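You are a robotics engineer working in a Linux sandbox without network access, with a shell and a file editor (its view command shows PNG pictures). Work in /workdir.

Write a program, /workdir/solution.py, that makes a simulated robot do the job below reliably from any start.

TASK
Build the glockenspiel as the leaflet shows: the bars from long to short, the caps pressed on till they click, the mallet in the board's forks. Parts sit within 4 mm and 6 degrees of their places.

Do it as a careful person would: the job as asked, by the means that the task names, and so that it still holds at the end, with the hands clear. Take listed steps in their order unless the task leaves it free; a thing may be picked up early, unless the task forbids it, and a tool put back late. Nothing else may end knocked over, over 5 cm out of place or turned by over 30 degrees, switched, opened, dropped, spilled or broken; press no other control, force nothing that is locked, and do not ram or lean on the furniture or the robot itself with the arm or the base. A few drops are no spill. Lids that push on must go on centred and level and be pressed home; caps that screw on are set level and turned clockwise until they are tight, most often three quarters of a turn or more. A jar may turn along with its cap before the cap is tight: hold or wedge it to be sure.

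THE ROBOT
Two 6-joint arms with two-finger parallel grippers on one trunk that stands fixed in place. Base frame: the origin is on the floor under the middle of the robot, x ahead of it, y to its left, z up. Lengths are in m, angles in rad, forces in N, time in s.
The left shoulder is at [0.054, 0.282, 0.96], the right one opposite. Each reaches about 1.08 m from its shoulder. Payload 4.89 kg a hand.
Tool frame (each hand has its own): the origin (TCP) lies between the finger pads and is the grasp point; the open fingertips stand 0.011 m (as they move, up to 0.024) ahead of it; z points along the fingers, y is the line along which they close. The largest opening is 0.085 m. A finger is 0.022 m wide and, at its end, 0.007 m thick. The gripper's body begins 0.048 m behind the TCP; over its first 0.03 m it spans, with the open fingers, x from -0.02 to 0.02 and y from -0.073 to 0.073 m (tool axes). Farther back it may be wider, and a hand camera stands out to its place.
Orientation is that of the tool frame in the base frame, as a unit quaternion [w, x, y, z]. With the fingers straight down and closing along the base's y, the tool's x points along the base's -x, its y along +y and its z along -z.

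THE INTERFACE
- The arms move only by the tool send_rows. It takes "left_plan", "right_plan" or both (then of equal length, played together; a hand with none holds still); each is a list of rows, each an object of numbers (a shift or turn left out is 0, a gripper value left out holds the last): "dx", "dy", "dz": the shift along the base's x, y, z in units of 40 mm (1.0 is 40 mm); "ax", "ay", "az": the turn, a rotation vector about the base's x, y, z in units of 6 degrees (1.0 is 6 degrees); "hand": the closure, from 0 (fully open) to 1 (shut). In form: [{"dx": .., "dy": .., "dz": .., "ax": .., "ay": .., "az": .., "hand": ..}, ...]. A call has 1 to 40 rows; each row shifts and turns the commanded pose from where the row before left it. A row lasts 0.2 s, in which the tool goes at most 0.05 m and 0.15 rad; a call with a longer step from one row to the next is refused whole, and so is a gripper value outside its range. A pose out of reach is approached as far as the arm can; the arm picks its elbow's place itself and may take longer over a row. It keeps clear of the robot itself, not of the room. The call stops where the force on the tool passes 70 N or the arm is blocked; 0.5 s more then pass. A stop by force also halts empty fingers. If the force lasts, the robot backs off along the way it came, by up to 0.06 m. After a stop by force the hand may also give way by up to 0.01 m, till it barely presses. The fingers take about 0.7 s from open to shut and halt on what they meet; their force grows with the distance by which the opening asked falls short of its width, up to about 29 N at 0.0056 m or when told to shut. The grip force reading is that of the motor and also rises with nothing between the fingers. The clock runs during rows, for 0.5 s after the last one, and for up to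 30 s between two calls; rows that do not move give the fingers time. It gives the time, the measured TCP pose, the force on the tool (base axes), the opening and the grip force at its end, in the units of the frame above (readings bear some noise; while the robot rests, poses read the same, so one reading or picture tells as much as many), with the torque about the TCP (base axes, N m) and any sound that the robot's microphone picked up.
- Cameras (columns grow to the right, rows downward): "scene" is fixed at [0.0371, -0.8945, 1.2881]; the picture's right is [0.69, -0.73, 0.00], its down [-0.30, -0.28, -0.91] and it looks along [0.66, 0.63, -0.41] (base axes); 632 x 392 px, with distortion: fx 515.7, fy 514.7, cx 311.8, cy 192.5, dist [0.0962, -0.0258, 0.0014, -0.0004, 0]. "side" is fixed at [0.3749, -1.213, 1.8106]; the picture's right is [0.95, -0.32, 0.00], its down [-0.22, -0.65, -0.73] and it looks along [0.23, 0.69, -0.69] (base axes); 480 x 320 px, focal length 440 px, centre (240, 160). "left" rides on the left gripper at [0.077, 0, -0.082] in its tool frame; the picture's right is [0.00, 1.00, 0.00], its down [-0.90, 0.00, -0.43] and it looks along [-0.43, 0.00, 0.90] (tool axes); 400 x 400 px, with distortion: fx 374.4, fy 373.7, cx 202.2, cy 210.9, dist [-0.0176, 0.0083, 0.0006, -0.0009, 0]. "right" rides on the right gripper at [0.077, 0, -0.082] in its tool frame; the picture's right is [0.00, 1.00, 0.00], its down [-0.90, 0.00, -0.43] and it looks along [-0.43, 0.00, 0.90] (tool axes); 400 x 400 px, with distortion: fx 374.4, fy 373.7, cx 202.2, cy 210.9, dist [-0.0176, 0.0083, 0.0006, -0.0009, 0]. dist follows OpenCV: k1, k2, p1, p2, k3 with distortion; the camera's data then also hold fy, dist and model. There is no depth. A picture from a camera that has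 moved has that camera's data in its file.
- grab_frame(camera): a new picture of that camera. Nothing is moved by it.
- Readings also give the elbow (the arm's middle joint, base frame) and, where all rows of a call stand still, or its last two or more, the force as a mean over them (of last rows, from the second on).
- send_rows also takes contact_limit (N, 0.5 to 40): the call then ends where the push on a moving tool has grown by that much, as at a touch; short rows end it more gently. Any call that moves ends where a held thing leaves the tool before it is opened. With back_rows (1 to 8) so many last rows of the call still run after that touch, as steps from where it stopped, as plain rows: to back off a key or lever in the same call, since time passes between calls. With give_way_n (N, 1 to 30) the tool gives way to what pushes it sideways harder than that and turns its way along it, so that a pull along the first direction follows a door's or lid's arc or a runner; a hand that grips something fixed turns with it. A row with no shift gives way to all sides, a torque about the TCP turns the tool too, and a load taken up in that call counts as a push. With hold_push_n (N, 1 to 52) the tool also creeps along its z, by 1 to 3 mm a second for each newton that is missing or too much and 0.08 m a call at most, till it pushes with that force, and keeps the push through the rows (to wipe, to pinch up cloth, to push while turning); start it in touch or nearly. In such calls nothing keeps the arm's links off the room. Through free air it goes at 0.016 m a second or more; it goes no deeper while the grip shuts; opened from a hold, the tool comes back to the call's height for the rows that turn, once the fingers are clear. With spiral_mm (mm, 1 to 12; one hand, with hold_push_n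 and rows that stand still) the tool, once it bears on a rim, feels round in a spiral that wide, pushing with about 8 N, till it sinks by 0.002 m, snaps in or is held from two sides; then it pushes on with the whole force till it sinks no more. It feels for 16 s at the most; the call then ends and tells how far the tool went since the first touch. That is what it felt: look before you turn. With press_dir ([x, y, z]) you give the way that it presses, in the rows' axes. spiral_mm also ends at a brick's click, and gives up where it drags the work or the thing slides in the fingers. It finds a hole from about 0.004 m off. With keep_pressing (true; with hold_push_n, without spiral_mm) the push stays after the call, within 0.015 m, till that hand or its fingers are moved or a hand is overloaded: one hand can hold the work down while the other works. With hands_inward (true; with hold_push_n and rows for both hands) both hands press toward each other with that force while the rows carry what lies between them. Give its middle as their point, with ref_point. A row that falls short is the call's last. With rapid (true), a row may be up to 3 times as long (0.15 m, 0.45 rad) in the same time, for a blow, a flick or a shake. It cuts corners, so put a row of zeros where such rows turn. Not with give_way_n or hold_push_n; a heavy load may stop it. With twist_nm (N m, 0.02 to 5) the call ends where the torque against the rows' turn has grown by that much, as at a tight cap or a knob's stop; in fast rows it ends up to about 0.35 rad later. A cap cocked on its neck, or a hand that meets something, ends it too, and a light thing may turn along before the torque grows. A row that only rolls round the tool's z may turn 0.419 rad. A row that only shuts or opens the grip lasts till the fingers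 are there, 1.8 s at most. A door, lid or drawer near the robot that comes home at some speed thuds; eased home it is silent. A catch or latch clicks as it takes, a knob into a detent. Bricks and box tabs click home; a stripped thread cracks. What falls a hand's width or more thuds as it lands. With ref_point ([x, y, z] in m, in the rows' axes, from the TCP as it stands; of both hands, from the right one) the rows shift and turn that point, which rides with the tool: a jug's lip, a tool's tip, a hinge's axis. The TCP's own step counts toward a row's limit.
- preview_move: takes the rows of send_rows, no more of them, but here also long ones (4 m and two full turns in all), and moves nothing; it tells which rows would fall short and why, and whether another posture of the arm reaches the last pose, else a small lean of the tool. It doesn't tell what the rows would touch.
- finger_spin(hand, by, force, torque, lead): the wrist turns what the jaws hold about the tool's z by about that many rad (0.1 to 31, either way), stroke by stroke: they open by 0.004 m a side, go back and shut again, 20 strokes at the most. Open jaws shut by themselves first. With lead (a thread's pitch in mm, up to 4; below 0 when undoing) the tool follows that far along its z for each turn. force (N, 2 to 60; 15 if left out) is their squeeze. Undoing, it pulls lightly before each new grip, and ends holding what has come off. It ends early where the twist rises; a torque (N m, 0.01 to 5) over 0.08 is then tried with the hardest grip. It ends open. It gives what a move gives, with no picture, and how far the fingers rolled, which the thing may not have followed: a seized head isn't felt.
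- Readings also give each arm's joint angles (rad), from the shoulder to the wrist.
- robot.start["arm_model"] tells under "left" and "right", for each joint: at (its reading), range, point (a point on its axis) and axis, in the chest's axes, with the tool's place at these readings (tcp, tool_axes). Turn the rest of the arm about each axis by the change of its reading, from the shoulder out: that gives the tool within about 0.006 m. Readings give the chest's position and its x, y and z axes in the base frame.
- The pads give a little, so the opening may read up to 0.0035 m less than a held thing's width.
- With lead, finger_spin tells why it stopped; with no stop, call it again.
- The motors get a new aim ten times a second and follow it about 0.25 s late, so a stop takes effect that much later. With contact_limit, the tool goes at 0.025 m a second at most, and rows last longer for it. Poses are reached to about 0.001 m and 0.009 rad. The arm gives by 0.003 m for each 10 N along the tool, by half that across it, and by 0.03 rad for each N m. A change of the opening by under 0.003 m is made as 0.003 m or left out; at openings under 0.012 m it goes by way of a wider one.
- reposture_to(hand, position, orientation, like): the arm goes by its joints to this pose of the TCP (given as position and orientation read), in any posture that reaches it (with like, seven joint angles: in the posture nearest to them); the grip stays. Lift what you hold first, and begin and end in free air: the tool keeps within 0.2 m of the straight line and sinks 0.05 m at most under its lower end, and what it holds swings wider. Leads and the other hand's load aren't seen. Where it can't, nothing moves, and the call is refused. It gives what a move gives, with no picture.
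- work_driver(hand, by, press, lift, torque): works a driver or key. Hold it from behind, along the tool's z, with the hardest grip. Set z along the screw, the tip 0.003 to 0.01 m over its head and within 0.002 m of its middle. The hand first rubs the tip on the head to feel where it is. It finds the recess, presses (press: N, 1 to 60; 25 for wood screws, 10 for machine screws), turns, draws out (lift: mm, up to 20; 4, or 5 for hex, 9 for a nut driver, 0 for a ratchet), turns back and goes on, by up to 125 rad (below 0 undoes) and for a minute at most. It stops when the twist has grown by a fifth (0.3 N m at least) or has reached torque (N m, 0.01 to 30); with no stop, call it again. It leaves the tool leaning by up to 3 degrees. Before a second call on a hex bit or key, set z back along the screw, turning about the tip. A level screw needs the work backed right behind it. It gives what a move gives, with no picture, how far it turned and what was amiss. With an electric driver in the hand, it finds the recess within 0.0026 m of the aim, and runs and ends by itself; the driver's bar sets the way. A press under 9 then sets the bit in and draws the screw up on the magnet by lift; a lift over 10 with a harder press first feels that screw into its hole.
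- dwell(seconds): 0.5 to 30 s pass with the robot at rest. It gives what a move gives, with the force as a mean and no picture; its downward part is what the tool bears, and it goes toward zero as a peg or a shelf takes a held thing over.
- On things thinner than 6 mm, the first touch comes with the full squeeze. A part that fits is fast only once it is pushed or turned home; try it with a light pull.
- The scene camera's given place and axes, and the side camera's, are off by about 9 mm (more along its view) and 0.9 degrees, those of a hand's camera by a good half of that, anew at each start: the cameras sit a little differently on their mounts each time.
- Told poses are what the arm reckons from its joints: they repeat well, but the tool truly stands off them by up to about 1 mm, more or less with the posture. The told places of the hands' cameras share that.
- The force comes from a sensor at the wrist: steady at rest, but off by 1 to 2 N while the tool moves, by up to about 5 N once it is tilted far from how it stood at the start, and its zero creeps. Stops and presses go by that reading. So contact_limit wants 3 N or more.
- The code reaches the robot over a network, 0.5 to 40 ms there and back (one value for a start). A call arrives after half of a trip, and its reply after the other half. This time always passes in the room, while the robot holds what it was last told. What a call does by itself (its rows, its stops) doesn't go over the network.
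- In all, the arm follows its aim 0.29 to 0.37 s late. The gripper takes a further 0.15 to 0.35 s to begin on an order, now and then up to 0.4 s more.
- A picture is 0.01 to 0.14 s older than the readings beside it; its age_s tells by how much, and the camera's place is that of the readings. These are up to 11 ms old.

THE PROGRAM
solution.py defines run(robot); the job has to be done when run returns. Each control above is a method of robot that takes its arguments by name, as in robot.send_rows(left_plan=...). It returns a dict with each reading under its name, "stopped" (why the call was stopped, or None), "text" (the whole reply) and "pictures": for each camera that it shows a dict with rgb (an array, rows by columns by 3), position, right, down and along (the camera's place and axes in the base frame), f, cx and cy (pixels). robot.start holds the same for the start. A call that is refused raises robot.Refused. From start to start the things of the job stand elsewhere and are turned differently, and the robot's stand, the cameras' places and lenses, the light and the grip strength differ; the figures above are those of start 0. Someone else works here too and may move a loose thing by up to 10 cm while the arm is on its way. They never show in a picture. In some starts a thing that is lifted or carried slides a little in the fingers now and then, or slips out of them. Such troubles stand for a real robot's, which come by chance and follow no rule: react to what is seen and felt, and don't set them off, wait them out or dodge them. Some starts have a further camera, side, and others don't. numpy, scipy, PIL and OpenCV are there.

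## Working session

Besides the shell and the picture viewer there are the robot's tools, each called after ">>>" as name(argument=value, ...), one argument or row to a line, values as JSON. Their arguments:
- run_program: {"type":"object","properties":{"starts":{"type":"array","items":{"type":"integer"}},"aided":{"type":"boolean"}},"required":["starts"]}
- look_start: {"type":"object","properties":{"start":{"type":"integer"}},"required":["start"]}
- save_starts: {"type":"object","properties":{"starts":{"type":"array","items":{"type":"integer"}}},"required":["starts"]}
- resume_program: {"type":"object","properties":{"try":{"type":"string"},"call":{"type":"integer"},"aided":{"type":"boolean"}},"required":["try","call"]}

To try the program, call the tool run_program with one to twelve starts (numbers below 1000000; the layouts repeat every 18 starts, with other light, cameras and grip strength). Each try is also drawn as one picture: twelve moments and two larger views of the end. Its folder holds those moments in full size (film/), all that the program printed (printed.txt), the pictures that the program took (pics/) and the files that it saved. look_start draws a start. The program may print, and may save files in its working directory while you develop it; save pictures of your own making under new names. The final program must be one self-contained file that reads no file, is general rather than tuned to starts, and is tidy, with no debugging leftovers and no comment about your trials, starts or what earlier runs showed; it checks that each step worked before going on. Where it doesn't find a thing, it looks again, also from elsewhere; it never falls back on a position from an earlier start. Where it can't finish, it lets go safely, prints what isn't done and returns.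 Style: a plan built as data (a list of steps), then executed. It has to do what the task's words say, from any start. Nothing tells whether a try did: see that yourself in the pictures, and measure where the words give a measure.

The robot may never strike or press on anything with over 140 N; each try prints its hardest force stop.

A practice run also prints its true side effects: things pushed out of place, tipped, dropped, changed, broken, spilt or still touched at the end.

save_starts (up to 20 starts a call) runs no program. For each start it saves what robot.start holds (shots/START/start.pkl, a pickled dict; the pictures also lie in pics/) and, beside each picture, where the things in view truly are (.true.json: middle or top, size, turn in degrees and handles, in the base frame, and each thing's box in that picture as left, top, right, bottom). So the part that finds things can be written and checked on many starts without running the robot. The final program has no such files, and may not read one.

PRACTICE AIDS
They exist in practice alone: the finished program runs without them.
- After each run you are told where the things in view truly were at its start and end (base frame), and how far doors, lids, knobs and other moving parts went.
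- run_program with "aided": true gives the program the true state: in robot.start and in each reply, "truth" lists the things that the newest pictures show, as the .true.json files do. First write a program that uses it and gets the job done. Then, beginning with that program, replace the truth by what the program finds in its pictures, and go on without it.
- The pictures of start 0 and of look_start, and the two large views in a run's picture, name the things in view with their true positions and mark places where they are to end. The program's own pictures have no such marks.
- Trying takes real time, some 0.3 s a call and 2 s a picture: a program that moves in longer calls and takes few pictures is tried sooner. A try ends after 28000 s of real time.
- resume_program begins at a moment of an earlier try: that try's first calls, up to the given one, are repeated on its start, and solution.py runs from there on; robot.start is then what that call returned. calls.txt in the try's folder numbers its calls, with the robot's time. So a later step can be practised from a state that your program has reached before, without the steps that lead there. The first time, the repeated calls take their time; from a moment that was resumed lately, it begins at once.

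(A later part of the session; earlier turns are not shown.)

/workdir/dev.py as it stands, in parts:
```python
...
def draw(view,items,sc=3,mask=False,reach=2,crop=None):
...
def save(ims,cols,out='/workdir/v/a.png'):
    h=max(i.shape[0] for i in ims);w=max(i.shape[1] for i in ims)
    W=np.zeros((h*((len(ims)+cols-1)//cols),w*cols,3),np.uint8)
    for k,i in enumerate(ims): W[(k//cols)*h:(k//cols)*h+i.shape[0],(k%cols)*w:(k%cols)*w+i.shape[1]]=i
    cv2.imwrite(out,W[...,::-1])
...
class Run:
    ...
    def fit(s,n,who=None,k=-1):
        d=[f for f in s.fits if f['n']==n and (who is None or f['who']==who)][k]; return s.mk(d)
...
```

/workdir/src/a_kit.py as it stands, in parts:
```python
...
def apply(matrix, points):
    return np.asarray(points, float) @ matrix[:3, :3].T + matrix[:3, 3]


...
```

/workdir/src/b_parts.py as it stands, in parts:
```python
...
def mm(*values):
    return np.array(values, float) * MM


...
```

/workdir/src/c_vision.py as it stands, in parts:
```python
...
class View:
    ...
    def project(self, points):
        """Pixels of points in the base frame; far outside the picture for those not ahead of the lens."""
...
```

>>> run_program(
  starts=[115,116,117,118,119,120,121,122,123,124,125,126],
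)

```text
start 115: the program ran to its end; ended at 621 s after 435 calls; force stops 0; side effects: none; picture: runs/035_start115/film.png
truly, at the start (base frame, m): glockenspiel board middle [0.791, -0.004, 0.735], turned -91.0 degrees; red felted rail middle [0.736, -0.21, 0.739], turned 2.0 degrees; green felted rail middle [0.765, -0.262, 0.736], turned 0.0 degrees; red bar middle [0.678, 0.302, 0.734], turned -87.0 degrees; orange bar middle [0.856, 0.303, 0.734], turned -89.0 degrees; yellow bar middle [0.684, 0.192, 0.734], turned -87.0 degrees; green bar middle [0.853, 0.413, 0.734], turned -89.0 degrees; teal bar middle [0.857, 0.248, 0.734], turned -89.0 degrees; blue bar middle [0.675, 0.357, 0.734], turned -87.0 degrees; purple bar middle [0.854, 0.358, 0.734], turned -89.0 degrees; pink bar middle [0.681, 0.247, 0.734], turned -87.0 degrees; mallet middle [0.594, 0.025, 0.741], turned -95.0 degrees; pin cap middle [0.784, -0.342, 0.726], turned 5.0 degrees; pin cap middle [0.635, -0.348, 0.726], turned -167.0 degrees; pin cap middle [0.878, -0.314, 0.726], turned -30.0 degrees; pin cap middle [0.953, -0.25, 0.726], turned -89.0 degrees
truly, at the end (base frame, m): glockenspiel board middle [0.792, -0.004, 0.735], turned -91.0 degrees; red felted rail middle [0.848, -0.004, 0.748], turned 86.0 degrees; green felted rail middle [0.773, -0.003, 0.745], turned 92.0 degrees; red bar middle [0.813, 0.108, 0.753], turned -92.0 degrees; orange bar middle [0.813, 0.077, 0.753], turned -91.0 degrees; yellow bar middle [0.812, 0.045, 0.753], turned -91.0 degrees; green bar middle [0.812, 0.012, 0.753], turned -91.0 degrees; teal bar middle [0.811, -0.02, 0.753], turned -90.0 degrees; blue bar middle [0.811, -0.052, 0.753], turned -91.0 degrees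; purple bar middle [0.81, -0.083, 0.753], turned -91.0 degrees; pink bar middle [0.809, -0.116, 0.753], turned -91.0 degrees; mallet middle [0.697, -0.002, 0.746], turned -90.0 degrees; pin cap middle [0.843, -0.084, 0.763], turned 51.0 degrees; pin cap middle [0.84, -0.116, 0.763], turned -123.0 degrees; pin cap middle [0.847, -0.02, 0.763], turned 44.0 degrees; pin cap middle [0.85, 0.012, 0.763], turned -30.0 degrees

start 116: the program ran to its end; ended at 511 s after 296 calls; force stops 0; side effects: none; picture: runs/035_start116/film.png
truly, at the start (base frame, m): glockenspiel board middle [0.837, 0.064, 0.735], turned -88.0 degrees; red felted rail middle [0.796, -0.376, 0.739], turned -1.0 degrees; green felted rail middle [0.821, -0.261, 0.736], turned -4.0 degrees; red bar middle [0.706, 0.38, 0.734], turned -89.0 degrees; orange bar middle [0.918, 0.352, 0.734], turned -91.0 degrees; yellow bar middle [0.709, 0.271, 0.734], turned -89.0 degrees; green bar middle [0.92, 0.462, 0.734], turned -91.0 degrees; teal bar middle [0.916, 0.297, 0.734], turned -91.0 degrees; blue bar middle [0.705, 0.435, 0.734], turned -89.0 degrees; purple bar middle [0.919, 0.407, 0.734], turned -91.0 degrees; pink bar middle [0.708, 0.326, 0.734], turned -89.0 degrees; mallet middle [0.648, 0.04, 0.741], turned -84.0 degrees; pin cap middle [0.874, -0.174, 0.726], turned -97.0 degrees; pin cap middle [0.713, -0.17, 0.726], turned -50.0 degrees; pin cap middle [0.758, -0.171, 0.726], turned 31.0 degrees; pin cap middle [0.703, -0.135, 0.726], turned 85.0 degrees
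truly, at the end (base frame, m): glockenspiel board middle [0.837, 0.064, 0.735], turned -88.0 degrees; red felted rail middle [0.892, 0.066, 0.748], turned 88.0 degrees; green felted rail middle [0.817, 0.064, 0.745], turned 95.0 degrees; red bar middle [0.852, 0.177, 0.753], turned -88.0 degrees; orange bar middle [0.919, 0.352, 0.734], turned -92.0 degrees; yellow bar middle [0.709, 0.271, 0.734], turned -89.0 degrees; green bar middle [0.92, 0.462, 0.734], turned -91.0 degrees; teal bar middle [0.916, 0.297, 0.734], turned -91.0 degrees; blue bar middle [0.705, 0.435, 0.734], turned -89.0 degrees; purple bar middle [0.919, 0.407, 0.734], turned -91.0 degrees; pink bar middle [0.708, 0.325, 0.734], turned -89.0 degrees; mallet middle [0.648, 0.04, 0.741], turned -84.0 degrees; pin cap middle [0.874, -0.174, 0.726], turned -97.0 degrees; pin cap middle [0.713, -0.17, 0.726], turned -50.0 degrees; pin cap middle [0.758, -0.171, 0.726], turned 31.0 degrees; pin cap middle [0.703, -0.135, 0.726], turned 85.0 degrees
Trying to fit the red bar: it slipped out of the fingers.
Trying to fit the orange bar: the orange bar doesn't lie in the hand as it should.
Trying to fit the orange bar: the orange bar doesn't lie in the hand as it should.
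Trying to fit the orange bar: the orange bar doesn't lie in the hand as it should.
Trying to fit the orange bar: the orange bar doesn't lie in the hand as it should.
Not done: fit the orange bar; fit the yellow bar; fit the green bar; fit the teal bar; fit the blue bar; fit the purple bar; fit the pink bar; fit the red bar's cap; press the red bar's cap home; fit the orange bar's cap; press the orange bar's cap home; fit the yellow bar's cap; press the yellow bar's cap home; fit the green bar's cap; press the green bar's cap home; fit the teal bar's cap; press the teal bar's cap home; fit the blue bar's cap; press the blue bar's cap home; fit the purple bar's cap; press the purple bar's cap home; fit the pink bar's cap; press the pink bar's cap home; fit the mallet; check the instrument

start 117: the program ran to its end; ended at 835 s after 577 calls; force stops 0; side effects: none; picture: runs/035_start117/film.png
truly, at the start (base frame, m): glockenspiel board middle [0.877, -0.016, 0.735], turned -175.0 degrees; red felted rail middle [0.861, -0.215, 0.739], turned -8.0 degrees; green felted rail middle [0.773, -0.334, 0.736], turned 172.0 degrees; red bar middle [0.716, 0.308, 0.734], turned -101.0 degrees; orange bar middle [0.948, 0.232, 0.734], turned -110.0 degrees; yellow bar middle [0.695, 0.2, 0.734], turned -101.0 degrees; green bar middle [0.985, 0.336, 0.734], turned -110.0 degrees; teal bar middle [0.929, 0.181, 0.734], turned -110.0 degrees; blue bar middle [0.727, 0.362, 0.734], turned -101.0 degrees; purple bar middle [0.966, 0.284, 0.734], turned -110.0 degrees; pink bar middle [0.705, 0.254, 0.734], turned -101.0 degrees; mallet middle [0.656, -0.082, 0.741], turned -79.0 degrees; pin cap middle [0.773, -0.453, 0.726], turned -102.0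 degrees; pin cap middle [0.802, -0.492, 0.726], turned 155.0 degrees; pin cap middle [0.74, -0.477, 0.726], turned -15.0 degrees; pin cap middle [0.946, -0.416, 0.726], turned 98.0 degrees
truly, at the end (base frame, m): glockenspiel board middle [0.876, -0.017, 0.735], turned -175.0 degrees; red felted rail middle [0.881, -0.072, 0.748], turned 1.0 degrees; green felted rail middle [0.874, 0.002, 0.745], turned -172.0 degrees; red bar middle [0.989, -0.026, 0.753], turned -175.0 degrees; orange bar middle [0.957, -0.028, 0.753], turned -174.0 degrees; yellow bar middle [0.926, -0.031, 0.753], turned -174.0 degrees; green bar middle [0.894, -0.033, 0.753], turned -175.0 degrees; teal bar middle [0.862, -0.036, 0.753], turned -174.0 degrees; blue bar middle [0.83, -0.038, 0.753], turned 6.0 degrees; purple bar middle [0.798, -0.041, 0.753], turned -175.0 degrees; pink bar middle [0.766, -0.044, 0.753], turned -175.0 degrees; mallet middle [0.869, 0.077, 0.746], turned -176.0 degrees; pin cap middle [0.897, -0.072, 0.763], turned -68.0 degrees; pin cap middle [0.801, -0.074, 0.763], turned 174.0 degrees; pin cap middle [0.833, -0.074, 0.763], turned 5.0 degrees; pin cap middle [0.993, -0.069, 0.763], turned 119.0 degrees
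Trying to fit the blue bar: it slipped out of the fingers.

start 118: the program ran to its end; ended at 729 s after 497 calls; force stops 0; side effects: none; picture: runs/035_start118/film.png
truly, at the start (base frame, m): glockenspiel board middle [0.803, -0.112, 0.735], turned -92.0 degrees; red felted rail middle [0.78, -0.318, 0.739], turned 2.0 degrees; green felted rail middle [0.715, -0.392, 0.736], turned 3.0 degrees; red bar middle [0.668, 0.207, 0.734], turned -88.0 degrees; orange bar middle [0.879, 0.198, 0.734], turned -111.0 degrees; yellow bar middle [0.671, 0.097, 0.734], turned -88.0 degrees; green bar middle [0.919, 0.3, 0.734], turned -111.0 degrees; teal bar middle [0.859, 0.147, 0.734], turned -111.0 degrees; blue bar middle [0.666, 0.262, 0.734], turned -88.0 degrees; purple bar middle [0.899, 0.249, 0.734], turned -111.0 degrees; pink bar middle [0.669, 0.152, 0.734], turned -88.0 degrees; mallet middle [0.61, -0.083, 0.741], turned -91.0 degrees; pin cap middle [0.651, -0.23, 0.726], turned 166.0 degrees; pin cap middle [0.604, -0.236, 0.726], turned 96.0 degrees; pin cap middle [0.905, -0.389, 0.726], turned 164.0 degrees; pin cap middle [0.595, -0.299, 0.726], turned 177.0 degrees
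truly, at the end (base frame, m): glockenspiel board middle [0.805, -0.112, 0.735], turned -92.0 degrees; red felted rail middle [0.861, -0.114, 0.748], turned 85.0 degrees; green felted rail middle [0.786, -0.111, 0.745], turned 91.0 degrees; red bar middle [0.827, 0.0, 0.753], turned -92.0 degrees; orange bar middle [0.826, -0.033, 0.753], turned -92.0 degrees; yellow bar middle [0.825, -0.064, 0.753], turned -92.0 degrees; green bar middle [0.825, -0.097, 0.753], turned -92.0 degrees; teal bar middle [0.823, -0.129, 0.753], turned -92.0 degrees; blue bar middle [0.823, -0.161, 0.753], turned -92.0 degrees; purple bar middle [0.821, -0.193, 0.753], turned -92.0 degrees; pink bar middle [0.82, -0.225, 0.753], turned -92.0 degrees; mallet middle [0.71, -0.109, 0.746], turned -92.0 degrees; pin cap middle [0.871, -0.003, 0.763], turned 149.0 degrees; pin cap middle [0.851, -0.226, 0.763], turned -81.0 degrees; pin cap middle [0.868, -0.035, 0.763], turned -153.0 degrees; pin cap middle [0.862, -0.098, 0.763], turned -110.0 degrees
Trying to fit the orange bar's cap: it slipped out of the fingers.

start 119: the program ran to its end; ended at 759 s after 513 calls; force stops 0; side effects: none; picture: runs/035_start119/film.png
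truly, at the start (base frame, m): glockenspiel board middle [0.813, 0.015, 0.735], turned -86.0 degrees; red felted rail middle [0.84, -0.196, 0.739], turned 175.0 degrees; green felted rail middle [0.764, -0.283, 0.736], turned 176.0 degrees; red bar middle [0.674, 0.335, 0.734], turned -91.0 degrees; orange bar middle [0.879, 0.273, 0.734], turned -91.0 degrees; yellow bar middle [0.671, 0.225, 0.734], turned -91.0 degrees; green bar middle [0.881, 0.383, 0.734], turned -91.0 degrees; teal bar middle [0.878, 0.218, 0.734], turned -91.0 degrees; blue bar middle [0.675, 0.39, 0.734], turned -91.0 degrees; purple bar middle [0.88, 0.328, 0.734], turned -91.0 degrees; pink bar middle [0.672, 0.28, 0.734], turned -91.0 degrees; mallet middle [0.623, 0.078, 0.741], turned -94.0 degrees; pin cap middle [0.697, -0.412, 0.726], turned -131.0 degrees; pin cap middle [0.626, -0.155, 0.726], turned 69.0 degrees; pin cap middle [0.877, -0.385, 0.726], turned -3.0 degrees; pin cap middle [0.633, -0.102, 0.726], turned 26.0 degrees
truly, at the end (base frame, m): glockenspiel board middle [0.815, 0.016, 0.735], turned -86.0 degrees; red felted rail middle [0.871, 0.02, 0.748], turned -90.0 degrees; green felted rail middle [0.795, 0.015, 0.745], turned -83.0 degrees; red bar middle [0.827, 0.129, 0.753], turned -87.0 degrees; orange bar middle [0.829, 0.097, 0.753], turned -87.0 degrees; yellow bar middle [0.831, 0.065, 0.753], turned -87.0 degrees; green bar middle [0.833, 0.034, 0.753], turned -86.0 degrees; teal bar middle [0.834, 0.002, 0.753], turned -86.0 degrees; blue bar middle [0.837, -0.03, 0.753], turned -87.0 degrees; purple bar middle [0.838, -0.062, 0.753], turned -87.0 degrees; pink bar middle [0.84, -0.094, 0.753], turned -86.0 degrees; mallet middle [0.721, 0.011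, 0.746], turned -87.0 degrees; pin cap middle [0.871, -0.028, 0.763], turned -67.0 degrees; pin cap middle [0.871, 0.1, 0.763], turned 29.0 degrees; pin cap middle [0.871, 0.036, 0.763], turned -42.0 degrees; pin cap middle [0.871, 0.132, 0.763], turned 15.0 degrees
Trying to fit the green bar's cap: it slipped out of the fingers.

start 120: the program ran to its end; ended at 741 s after 512 calls; force stops 0; side effects: none; picture: runs/035_start120/film.png
truly, at the start (base frame, m): glockenspiel board middle [0.809, -0.048, 0.735], turned 95.0 degrees; red felted rail middle [0.753, -0.268, 0.739], turned 2.0 degrees; green felted rail middle [0.738, -0.308, 0.736], turned 2.0 degrees; red bar middle [0.655, 0.279, 0.734], turned -79.0 degrees; orange bar middle [0.846, 0.213, 0.734], turned -84.0 degrees; yellow bar middle [0.676, 0.171, 0.734], turned -79.0 degrees; green bar middle [0.834, 0.322, 0.734], turned -84.0 degrees; teal bar middle [0.852, 0.158, 0.734], turned -84.0 degrees; blue bar middle [0.644, 0.333, 0.734], turned -79.0 degrees; purple bar middle [0.84, 0.268, 0.734], turned -84.0 degrees; pink bar middle [0.665, 0.225, 0.734], turned -79.0 degrees; mallet middle [0.589, 0.005, 0.741], turned -91.0 degrees; pin cap middle [0.918, -0.404, 0.726], turned 25.0 degrees; pin cap middle [0.767, -0.402, 0.726], turned -8.0 degrees; pin cap middle [0.651, -0.447, 0.726], turned 152.0 degrees; pin cap middle [0.774, -0.364, 0.726], turned -13.0 degrees
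truly, at the end (base frame, m): glockenspiel board middle [0.811, -0.048, 0.735], turned 95.0 degrees; red felted rail middle [0.756, -0.053, 0.748], turned 91.0 degrees; green felted rail middle [0.83, -0.047, 0.745], turned 98.0 degrees; red bar middle [0.802, -0.163, 0.753], turned -86.0 degrees; orange bar middle [0.799, -0.129, 0.753], turned -86.0 degrees; yellow bar middle [0.796, -0.098, 0.753], turned -86.0 degrees; green bar middle [0.794, -0.066, 0.753], turned -85.0 degrees; teal bar middle [0.791, -0.034, 0.753], turned -86.0 degrees; blue bar middle [0.789, -0.003, 0.753], turned -86.0 degrees; purple bar middle [0.786, 0.03, 0.753], turned -85.0 degrees; pink bar middle [0.783, 0.062, 0.753], turned -85.0 degrees; mallet middle [0.905, -0.042, 0.746], turned 95.0 degrees; pin cap middle [0.755, -0.005, 0.763], turned 91.0 degrees; pin cap middle [0.758, -0.133, 0.763], turned 57.0 degrees; pin cap middle [0.754, 0.027, 0.763], turned -114.0 degrees; pin cap middle [0.757, -0.069, 0.763], turned 52.0 degrees
Trying to fit the orange bar's cap: the fingers didn't shut on the orange bar's cap.

start 121: the program ran to its end; ended at 1055 s after 636 calls; force stops 0; side effects: none; picture: runs/035_start121/film.png
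truly, at the start (base frame, m): glockenspiel board middle [0.788, 0.07, 0.735], turned -88.0 degrees; red felted rail middle [0.744, -0.156, 0.739], turned -11.0 degrees; green felted rail middle [0.756, -0.222, 0.736], turned 2.0 degrees; red bar middle [0.694, 0.382, 0.734], turned -92.0 degrees; orange bar middle [0.877, 0.342, 0.734], turned -76.0 degrees; yellow bar middle [0.69, 0.272, 0.734], turned -92.0 degrees; green bar middle [0.849, 0.449, 0.734], turned -76.0 degrees; teal bar middle [0.89, 0.289, 0.734], turned -76.0 degrees; blue bar middle [0.696, 0.437, 0.734], turned -92.0 degrees; purple bar middle [0.863, 0.396, 0.734], turned -76.0 degrees; pink bar middle [0.692, 0.327, 0.734], turned -92.0 degrees; mallet middle [0.61, 0.091, 0.741], turned -85.0 degrees; pin cap middle [0.675, -0.337, 0.726], turned 132.0 degrees; pin cap middle [0.881, -0.262, 0.726], turned 97.0 degrees; pin cap middle [0.81, -0.269, 0.726], turned -25.0 degrees; pin cap middle [0.954, -0.037, 0.726], turned 163.0 degrees
truly, at the end (base frame, m): glockenspiel board middle [0.79, 0.07, 0.735], turned -88.0 degrees; red felted rail middle [0.846, 0.071, 0.748], turned -92.0 degrees; green felted rail middle [0.769, 0.07, 0.745], turned 95.0 degrees; red bar middle [0.805, 0.183, 0.753], turned -88.0 degrees; orange bar middle [0.806, 0.152, 0.753], turned -88.0 degrees; yellow bar middle [0.807, 0.119, 0.753], turned -89.0 degrees; green bar middle [0.807, 0.087, 0.753], turned -88.0 degrees; teal bar middle [0.809, 0.056, 0.753], turned -88.0 degrees; blue bar middle [0.81, 0.023, 0.753], turned -88.0 degrees; purple bar middle [0.81, -0.009, 0.753], turned -89.0 degrees; pink bar middle [0.812, -0.042, 0.753], turned -88.0 degrees; mallet middle [0.695, 0.069, 0.746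], turned -88.0 degrees; pin cap middle [0.845, 0.055, 0.763], turned 179.0 degrees; pin cap middle [0.848, 0.152, 0.763], turned 159.0 degrees; pin cap middle [0.847, 0.119, 0.763], turned 38.0 degrees; pin cap middle [0.849, 0.184, 0.763], turned -166.0 degrees

start 122: the program ran to its end; ended at 684 s after 446 calls; force stops 0; side effects: none; picture: runs/035_start122/film.png
truly, at the start (base frame, m): glockenspiel board middle [0.886, -0.045, 0.735], turned 85.0 degrees; red felted rail middle [0.843, -0.247, 0.739], turned 0.0 degrees; green felted rail middle [0.904, -0.294, 0.736], turned 3.0 degrees; red bar middle [0.765, 0.275, 0.734], turned -96.0 degrees; orange bar middle [0.971, 0.27, 0.734], turned -76.0 degrees; yellow bar middle [0.754, 0.165, 0.734], turned -96.0 degrees; green bar middle [0.945, 0.377, 0.734], turned -76.0 degrees; teal bar middle [0.983, 0.217, 0.734], turned -76.0 degrees; blue bar middle [0.771, 0.33, 0.734], turned -96.0 degrees; purple bar middle [0.958, 0.324, 0.734], turned -76.0 degrees; pink bar middle [0.76, 0.22, 0.734], turned -96.0 degrees; mallet middle [0.706, -0.037, 0.741], turned -89.0 degrees; pin cap middle [0.749, -0.463, 0.726], turned -164.0 degrees; pin cap middle [0.703, -0.387, 0.726], turned 53.0 degrees; pin cap middle [1.091, -0.394, 0.726], turned 91.0 degrees; pin cap middle [1.009, -0.446, 0.726], turned 72.0 degrees
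truly, at the end (base frame, m): glockenspiel board middle [0.888, -0.045, 0.735], turned 85.0 degrees; red felted rail middle [0.833, -0.041, 0.748], turned 82.0 degrees; green felted rail middle [0.907, -0.046, 0.745], turned 89.0 degrees; red bar middle [0.861, -0.155, 0.753], turned -94.0 degrees; orange bar middle [0.862, -0.123, 0.753], turned -94.0 degrees; yellow bar middle [0.865, -0.091, 0.753], turned -94.0 degrees; green bar middle [0.868, -0.06, 0.753], turned -94.0 degrees; teal bar middle [0.871, -0.027, 0.753], turned -94.0 degrees; blue bar middle [0.873, 0.004, 0.753], turned -95.0 degrees; purple bar middle [0.876, 0.037, 0.753], turned -94.0 degrees; pink bar middle [0.879, 0.068, 0.753], turned -94.0 degrees; mallet middle [0.982, -0.054, 0.746], turned 85.0 degrees; pin cap middle [0.844, 0.039, 0.763], turned -79.0 degrees; pin cap middle [0.835, -0.025, 0.763], turned 138.0 degrees; pin cap middle [0.84, 0.007, 0.763], turned 132.0 degrees; pin cap middle [0.849, 0.07, 0.763], turned 128.0 degrees

start 123: the program ran to its end; ended at 744 s after 532 calls; force stops 0; side effects: none; picture: runs/035_start123/film.png
truly, at the start (base frame, m): glockenspiel board middle [0.882, -0.096, 0.735], turned -105.0 degrees; red felted rail middle [0.805, -0.323, 0.739], turned -2.0 degrees; green felted rail middle [0.849, -0.373, 0.736], turned 2.0 degrees; red bar middle [0.73, 0.285, 0.734], turned -96.0 degrees; orange bar middle [0.908, 0.211, 0.734], turned -108.0 degrees; yellow bar middle [0.719, 0.175, 0.734], turned -96.0 degrees; green bar middle [0.943, 0.316, 0.734], turned -108.0 degrees; teal bar middle [0.891, 0.159, 0.734], turned -108.0 degrees; blue bar middle [0.735, 0.34, 0.734], turned -96.0 degrees; purple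 bar middle [0.926, 0.264, 0.734], turned -108.0 degrees; pink bar middle [0.725, 0.23, 0.734], turned -96.0 degrees; mallet middle [0.676, -0.18, 0.741], turned -98.0 degrees; pin cap middle [0.696, -0.417, 0.726], turned -54.0 degrees; pin cap middle [0.653, -0.375, 0.726], turned -25.0 degrees; pin cap middle [0.729, -0.471, 0.726], turned 100.0 degrees; pin cap middle [0.633, -0.318, 0.726], turned 139.0 degrees
truly, at the end (base frame, m): glockenspiel board middle [0.883, -0.095, 0.735], turned -105.0 degrees; red felted rail middle [0.937, -0.109, 0.748], turned 72.0 degrees; green felted rail middle [0.865, -0.09, 0.745], turned 78.0 degrees; red bar middle [0.931, 0.009, 0.753], turned -105.0 degrees; orange bar middle [0.923, -0.023, 0.753], turned -105.0 degrees; yellow bar middle [0.914, -0.054, 0.753], turned -105.0 degrees; green bar middle [0.906, -0.084, 0.753], turned -105.0 degrees; teal bar middle [0.898, -0.115, 0.753], turned -105.0 degrees; blue bar middle [0.889, -0.147, 0.753], turned -105.0 degrees; purple bar middle [0.881, -0.177, 0.753], turned -105.0 degrees; pink bar middle [0.873, -0.207, 0.753], turned -105.0 degrees; mallet middle [0.791, -0.069, 0.746], turned -105.0 degrees; pin cap middle [0.922, -0.155, 0.763], turned -10.0 degrees; pin cap middle [0.943, -0.094, 0.763], turned 33.0 degrees; pin cap middle [0.912, -0.186, 0.763], turned 144.0 degrees; pin cap middle [0.963, -0.033, 0.763], turned -179.0 degrees
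Trying to fit the mallet: the mallet doesn't sit right.

start 124: the program ran to its end; ended at 634 s after 438 calls; force stops 0; side effects: none; picture: runs/035_start124/film.png
truly, at the start (base frame, m): glockenspiel board middle [0.777, -0.079, 0.735], turned -91.0 degrees; red felted rail middle [0.766, -0.26, 0.739], turned 0.0 degrees; green felted rail middle [0.777, -0.297, 0.736], turned 0.0 degrees; red bar middle [0.666, 0.275, 0.734], turned -90.0 degrees; orange bar middle [0.869, 0.257, 0.734], turned -117.0 degrees; yellow bar middle [0.665, 0.165, 0.734], turned -90.0 degrees; green bar middle [0.918, 0.355, 0.734], turned -117.0 degrees; teal bar middle [0.844, 0.207, 0.734], turned -117.0 degrees; blue bar middle [0.667, 0.33, 0.734], turned -90.0 degrees; purple bar middle [0.893, 0.306, 0.734], turned -117.0 degrees; pink bar middle [0.666, 0.22, 0.734], turned -90.0 degrees; mallet middle [0.609, -0.029, 0.741], turned -84.0 degrees; pin cap middle [0.786, -0.355, 0.726], turned -26.0 degrees; pin cap middle [0.983, -0.326, 0.726], turned -72.0 degrees; pin cap middle [0.953, -0.086, 0.726], turned 126.0 degrees; pin cap middle [0.731, -0.433, 0.726], turned 84.0 degrees
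truly, at the end (base frame, m): glockenspiel board middle [0.778, -0.078, 0.735], turned -91.0 degrees; red felted rail middle [0.834, -0.079, 0.748], turned 86.0 degrees; green felted rail middle [0.759, -0.077, 0.745], turned 92.0 degrees; red bar middle [0.799, 0.035, 0.753], turned -91.0 degrees; orange bar middle [0.799, 0.002, 0.753], turned -91.0 degrees; yellow bar middle [0.798, -0.03, 0.753], turned -91.0 degrees; green bar middle [0.797, -0.062, 0.753], turned -91.0 degrees; teal bar middle [0.797, -0.094, 0.753], turned -91.0 degrees; blue bar middle [0.796, -0.126, 0.753], turned -91.0 degrees; purple bar middle [0.795, -0.158, 0.753], turned -91.0 degrees; pink bar middle [0.795, -0.19, 0.753], turned -91.0 degrees; mallet middle [0.683, -0.076, 0.746], turned -91.0 degrees; pin cap middle [0.838, -0.031, 0.763], turned 18.0 degrees; pin cap middle [0.836, -0.063, 0.763], turned -28.0 degrees; pin cap middle [0.843, 0.033, 0.763], turned 94.0 degrees; pin cap middle [0.828, -0.159, 0.763], turned 143.0 degrees

start 125: the program ran to its end; ended at 721 s after 501 calls; force stops 0; side effects: none; picture: runs/035_start125/film.png
truly, at the start (base frame, m): glockenspiel board middle [0.66, 0.467, 0.735], turned -38.0 degrees; red felted rail middle [0.826, 0.32, 0.739], turned 47.0 degrees; green felted rail middle [0.831, 0.216, 0.736], turned 39.0 degrees; red bar middle [0.315, 0.621, 0.734], turned -46.0 degrees; orange bar middle [0.498, 0.72, 0.734], turned -51.0 degrees; yellow bar middle [0.391, 0.542, 0.734], turned -46.0 degrees; green bar middle [0.429, 0.806, 0.734], turned -51.0 degrees; teal bar middle [0.532, 0.677, 0.734], turned -51.0 degrees; blue bar middle [0.277, 0.661, 0.734], turned -46.0 degrees; purple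 bar middle [0.464, 0.763, 0.734], turned -51.0 degrees; pink bar middle [0.353, 0.582, 0.734], turned -46.0 degrees; mallet middle [0.524, 0.318, 0.741], turned -41.0 degrees; pin cap middle [0.718, 0.177, 0.726], turned -164.0 degrees; pin cap middle [0.676, 0.215, 0.726], turned 158.0 degrees; pin cap middle [0.943, 0.163, 0.726], turned -171.0 degrees; pin cap middle [0.83, 0.015, 0.726], turned 132.0 degrees
truly, at the end (base frame, m): glockenspiel board middle [0.662, 0.467, 0.735], turned -38.0 degrees; red felted rail middle [0.697, 0.511, 0.748], turned -41.0 degrees; green felted rail middle [0.65, 0.451, 0.745], turned -35.0 degrees; red bar middle [0.586, 0.55, 0.753], turned -38.0 degrees; orange bar middle [0.611, 0.53, 0.753], turned -38.0 degrees; yellow bar middle [0.635, 0.511, 0.753], turned -38.0 degrees; green bar middle [0.662, 0.49, 0.753], turned -38.0 degrees; teal bar middle [0.686, 0.471, 0.753], turned -38.0 degrees; blue bar middle [0.712, 0.452, 0.753], turned -38.0 degrees; purple bar middle [0.736, 0.433, 0.753], turned -38.0 degrees; pink bar middle [0.763, 0.412, 0.753], turned -38.0 degrees; mallet middle [0.604, 0.393, 0.746], turned -38.0 degrees; pin cap middle [0.637, 0.563, 0.763], turned -172.0 degrees; pin cap middle [0.613, 0.585, 0.763], turned 165.0 degrees; pin cap middle [0.709, 0.5, 0.763], turned -179.0 degrees; pin cap middle [0.781, 0.437, 0.763], turned 141.0 degrees
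Trying to fit the pink bar's cap: it slipped out of the fingers.

start 126: the program ran to its end; ended at 658 s after 460 calls; force stops 0; side effects: none; picture: runs/035_start126/film.png
truly, at the start (base frame, m): glockenspiel board middle [0.827, -0.09, 0.735], turned -93.0 degrees; red felted rail middle [0.769, -0.329, 0.739], turned -178.0 degrees; green felted rail middle [0.881, -0.572, 0.736], turned -76.0 degrees; red bar middle [0.717, 0.245, 0.734], turned -98.0 degrees; orange bar middle [0.97, 0.206, 0.734], turned -90.0 degrees; yellow bar middle [0.701, 0.136, 0.734], turned -98.0 degrees; green bar middle [0.97, 0.316, 0.734], turned -90.0 degrees; teal bar middle [0.97, 0.151, 0.734], turned -90.0 degrees; blue bar middle [0.725, 0.299, 0.734], turned -98.0 degrees; purple bar middle [0.97, 0.261, 0.734], turned -90.0 degrees; pink bar middle [0.709, 0.19, 0.734], turned -98.0 degrees; mallet middle [0.662, -0.013, 0.741], turned -96.0 degrees; pin cap middle [0.677, -0.386, 0.726], turned -179.0 degrees; pin cap middle [0.758, -0.42, 0.726], turned -43.0 degrees; pin cap middle [0.813, -0.366, 0.726], turned -170.0 degrees; pin cap middle [0.723, -0.387, 0.726], turned 35.0 degrees
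truly, at the end (base frame, m): glockenspiel board middle [0.828, -0.089, 0.735], turned -93.0 degrees; red felted rail middle [0.884, -0.092, 0.748], turned -97.0 degrees; green felted rail middle [0.809, -0.087, 0.745], turned 90.0 degrees; red bar middle [0.854, 0.023, 0.753], turned -93.0 degrees; orange bar middle [0.852, -0.009, 0.753], turned -93.0 degrees; yellow bar middle [0.85, -0.04, 0.753], turned -93.0 degrees; green bar middle [0.848, -0.073, 0.753], turned -94.0 degrees; teal bar middle [0.847, -0.105, 0.753], turned -94.0 degrees; blue bar middle [0.844, -0.137, 0.753], turned -94.0 degrees; purple bar middle [0.842, -0.17, 0.753], turned -94.0 degrees; pink bar middle [0.84, -0.202, 0.753], turned -93.0 degrees; mallet middle [0.733, -0.082, 0.746], turned -93.0 degrees; pin cap middle [0.875, -0.171, 0.763], turned -122.0 degrees; pin cap middle [0.879, -0.139, 0.763], turned 13.0 degrees; pin cap middle [0.89, -0.044, 0.763], turned -128.0 degrees; pin cap middle [0.886, -0.076, 0.763], turned 91.0 degrees
```

```bash
cd /workdir; grep -nE "STEP fit the (red|orange) bar |TROUBLE|see_held|plan |confirm" runs/035_start116/log.txt | sed -n '/orange bar after/,$p' | cut -c1-190 | head -40
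```

```text
312:STEP fit the orange bar after #157
313:plan orange bar (916.5 351.5 730.8|y178.3 t0.0) left lean 15 cant -0 x -3 open 41 turns 180 0 0.1s
315:  fit confirm orange bar [159] (917.2 351.5 730.3|y-1.6 t0.0) d (0.61 0.03 0.08|-0.00 0.00 0.06) sup 1.00 n192
319:  fit see_held orange bar [163] (917.4 351.7 730.6|y-1.7 t0.1) d (0.19 0.22 0.30|-0.04 0.11 -0.05) sup 1.00 n150
320:  fit see_held orange bar [163] (917.4 351.7 730.6|y-1.6 t0.1) d (0.19 0.22 0.30|-0.04 0.10 -0.05) sup 1.00 n150
323:  fit see_held orange bar [166] (853.1 145.5 798.5|y1.8 t0.2) d (0.19 0.03 -0.22|0.25 0.17 0.03) sup 0.58 n100
324:  fit see_held orange bar [166] (853.1 145.4 798.4|y1.8 t0.2) d (0.21 0.03 -0.26|0.21 0.15 0.03) sup 0.58 n100
325:TROUBLE #166 the orange bar doesn't lie in the hand as it should
408:plan orange bar (916.6 351.3 730.8|y178.1 t0.0) left lean 15 cant -0 x -3 open 41 turns 180 0 0.1s
411:  fit confirm orange bar [199] (918.2 351.6 730.4|y-1.9 t0.0) d (1.52 0.33 0.19|0.00 -0.01 0.01) sup 1.00 n194
416:  fit see_held orange bar [203] (917.8 351.5 730.3|y-1.8 t0.1) d (-0.42 -0.12 -0.04|0.08 0.14 0.09) sup 1.00 n152
417:  fit see_held orange bar [203] (917.8 351.5 730.4|y-1.8 t0.1) d (-0.42 -0.12 -0.03|0.01 0.13 0.09) sup 1.00 n152
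420:  fit see_held orange bar [206] (852.8 143.9 800.2|y1.4 t0.6) d (0.38 0.30 0.31|-0.09 0.00 -0.03) sup 0.60 n104
421:  fit see_held orange bar [206] (852.5 144.0 800.5|y1.3 t0.4) d (0.05 0.34 0.65|-0.11 0.18 -0.09) sup 0.61 n104
424:  fit see_held orange bar [208] (852.1 145.3 771.9|y1.3 t0.6) d (0.01 -0.26 0.20|-0.39 0.20 -0.12) sup 0.50 n89
425:  fit see_held orange bar [208] (852.0 145.3 771.9|y1.3 t0.6) d (-0.07 -0.29 0.29|-0.34 0.24 -0.08) sup 0.50 n90
426:TROUBLE #208 the orange bar doesn't lie in the hand as it should
508:plan orange bar (917.2 351.6 730.8|y178.0 t0.0) left lean 15 cant -0 x -3 open 41 turns 180 0 0.0s
511:  fit confirm orange bar [242] (918.2 351.9 730.4|y-1.9 t0.0) d (0.96 0.28 0.23|0.00 -0.02 0.07) sup 1.00 n192
516:  fit see_held orange bar [246] (918.3 352.0 730.6|y-1.8 t0.1) d (0.08 0.18 0.16|-0.06 0.08 0.09) sup 1.00 n151
517:  fit see_held orange bar [246] (918.3 352.0 730.6|y-1.8 t0.1) d (0.08 0.18 0.16|-0.08 0.08 0.09) sup 1.00 n151
520:  fit see_held orange bar [249] (851.6 144.4 800.0|y1.6 t0.3) d (0.06 0.12 -0.20|0.12 0.10 -0.03) sup 0.58 n100
521:  fit see_held orange bar [249] (851.7 144.4 799.9|y1.6 t0.3) d (0.10 0.11 -0.24|0.15 0.07 -0.02) sup 0.58 n100
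522:TROUBLE #249 the orange bar doesn't lie in the hand as it should
604:plan orange bar (917.1 352.0 730.9|y177.7 t0.0) left lean 15 cant -0 x -3 open 41 turns 180 0 0.1s
607:  fit confirm orange bar [282] (918.1 352.1 730.4|y-2.3 t0.0) d (1.03 0.17 0.17|-0.00 -0.01 0.03) sup 1.00 n192
612:  fit see_held orange bar [286] (918.6 351.3 730.6|y-2.4 t0.2) d (0.50 -0.74 0.27|0.18 0.07 -0.08) sup 1.00 n151
613:  fit see_held orange bar [286] (918.6 351.3 730.6|y-2.4 t0.2) d (0.52 -0.74 0.27|0.18 0.08 -0.08) sup 1.00 n151
616:  fit see_held orange bar [289] (852.2 144.8 800.2|y1.9 t0.3) d (-0.05 0.09 0.15|-0.01 -0.00 -0.07) sup 0.57 n99
617:  fit see_held orange bar [289] (852.2 144.8 800.2|y1.9 t0.3) d (-0.08 0.08 0.17|-0.01 0.03 -0.08) sup 0.57 n99
618:TROUBLE #289 the orange bar doesn't lie in the hand as it should
```

View /workdir/runs/035_start116/film.png

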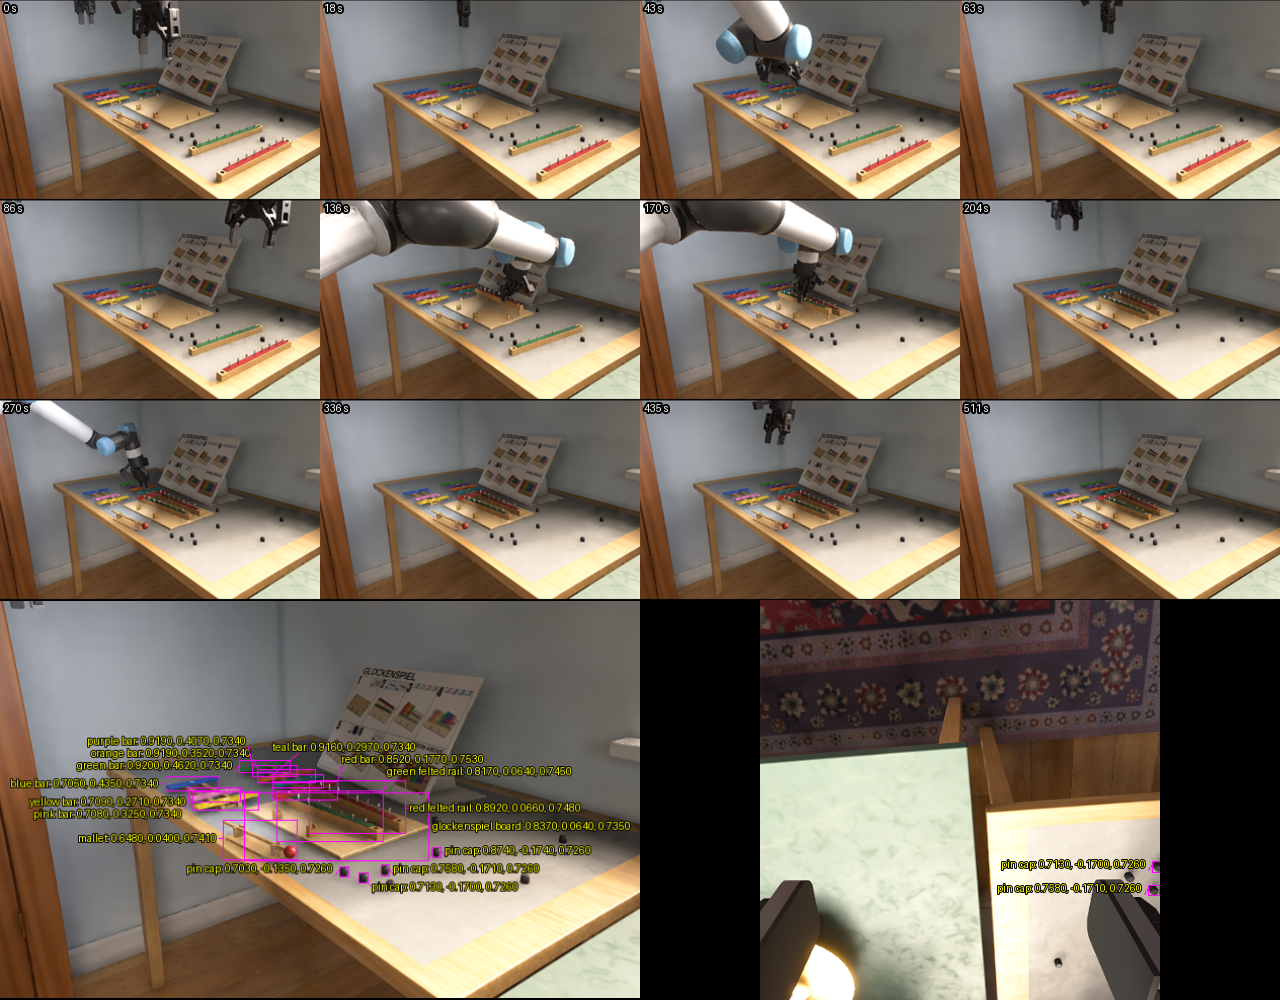

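```bash
cd /workdir && python3 - <<'E'
from dev import *
R=Run('035_start116')
ims=[]
for n in (166,208):
    f=R.fit(n,'see_held',0); v=f.views[0]
    ims.append(draw(v,[(f.outline,f.pose)],sc=2)); 
    ims.append(cv2.resize(np.ascontiguousarray(v.picture['rgb']),None,fx=2,fy=2))
    print(v.camera.gains)
    for pt in (mm(40,0,5),mm(-30,6,5),mm(60,-8,5),mm(40,20,5),mm(40,-20,5),mm(60,-20,5)):
        px=v.project(apply(f.pose,pt)).round().astype(int); print(n,pt,px,[round(float(c[px[1],px[0]]),2) for c in v.hsv] if (0<=px).all() and (px<400).all() else '')
save(ims,2)
E
```

```text
[0.9166666 1.        1.1007751]
166 [0.04  0.    0.005] [201 340] [18.85, 0.91, 0.15]
166 [-0.03   0.006  0.005] [219 206] [343.31, 0.16, 0.36]
166 [ 0.06  -0.008  0.005] [183 364] [22.92, 0.71, 0.32]
166 [0.04  0.02  0.005] [250 339] [358.86, 0.1, 0.07]
166 [ 0.04  -0.02   0.005] [152 340] [14.39, 0.49, 0.09]
166 [ 0.06  -0.02   0.005] [156 364] [22.43, 0.3, 0.16]
[0.9166666 1.        1.1007751]
208 [0.04  0.    0.005] [200 341] [17.69, 0.91, 0.15]
208 [-0.03   0.006  0.005] [221 208] [359.73, 0.2, 0.39]
208 [ 0.06  -0.008  0.005] [182 366] [22.64, 0.73, 0.32]
208 [0.04  0.02  0.005] [250 341] [228.56, 0.14, 0.13]
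208 [ 0.04  -0.02   0.005] [150 341] [20.96, 0.85, 0.02]
208 [ 0.06  -0.02   0.005] [154 366] [17.12, 0.47, 0.08]
```

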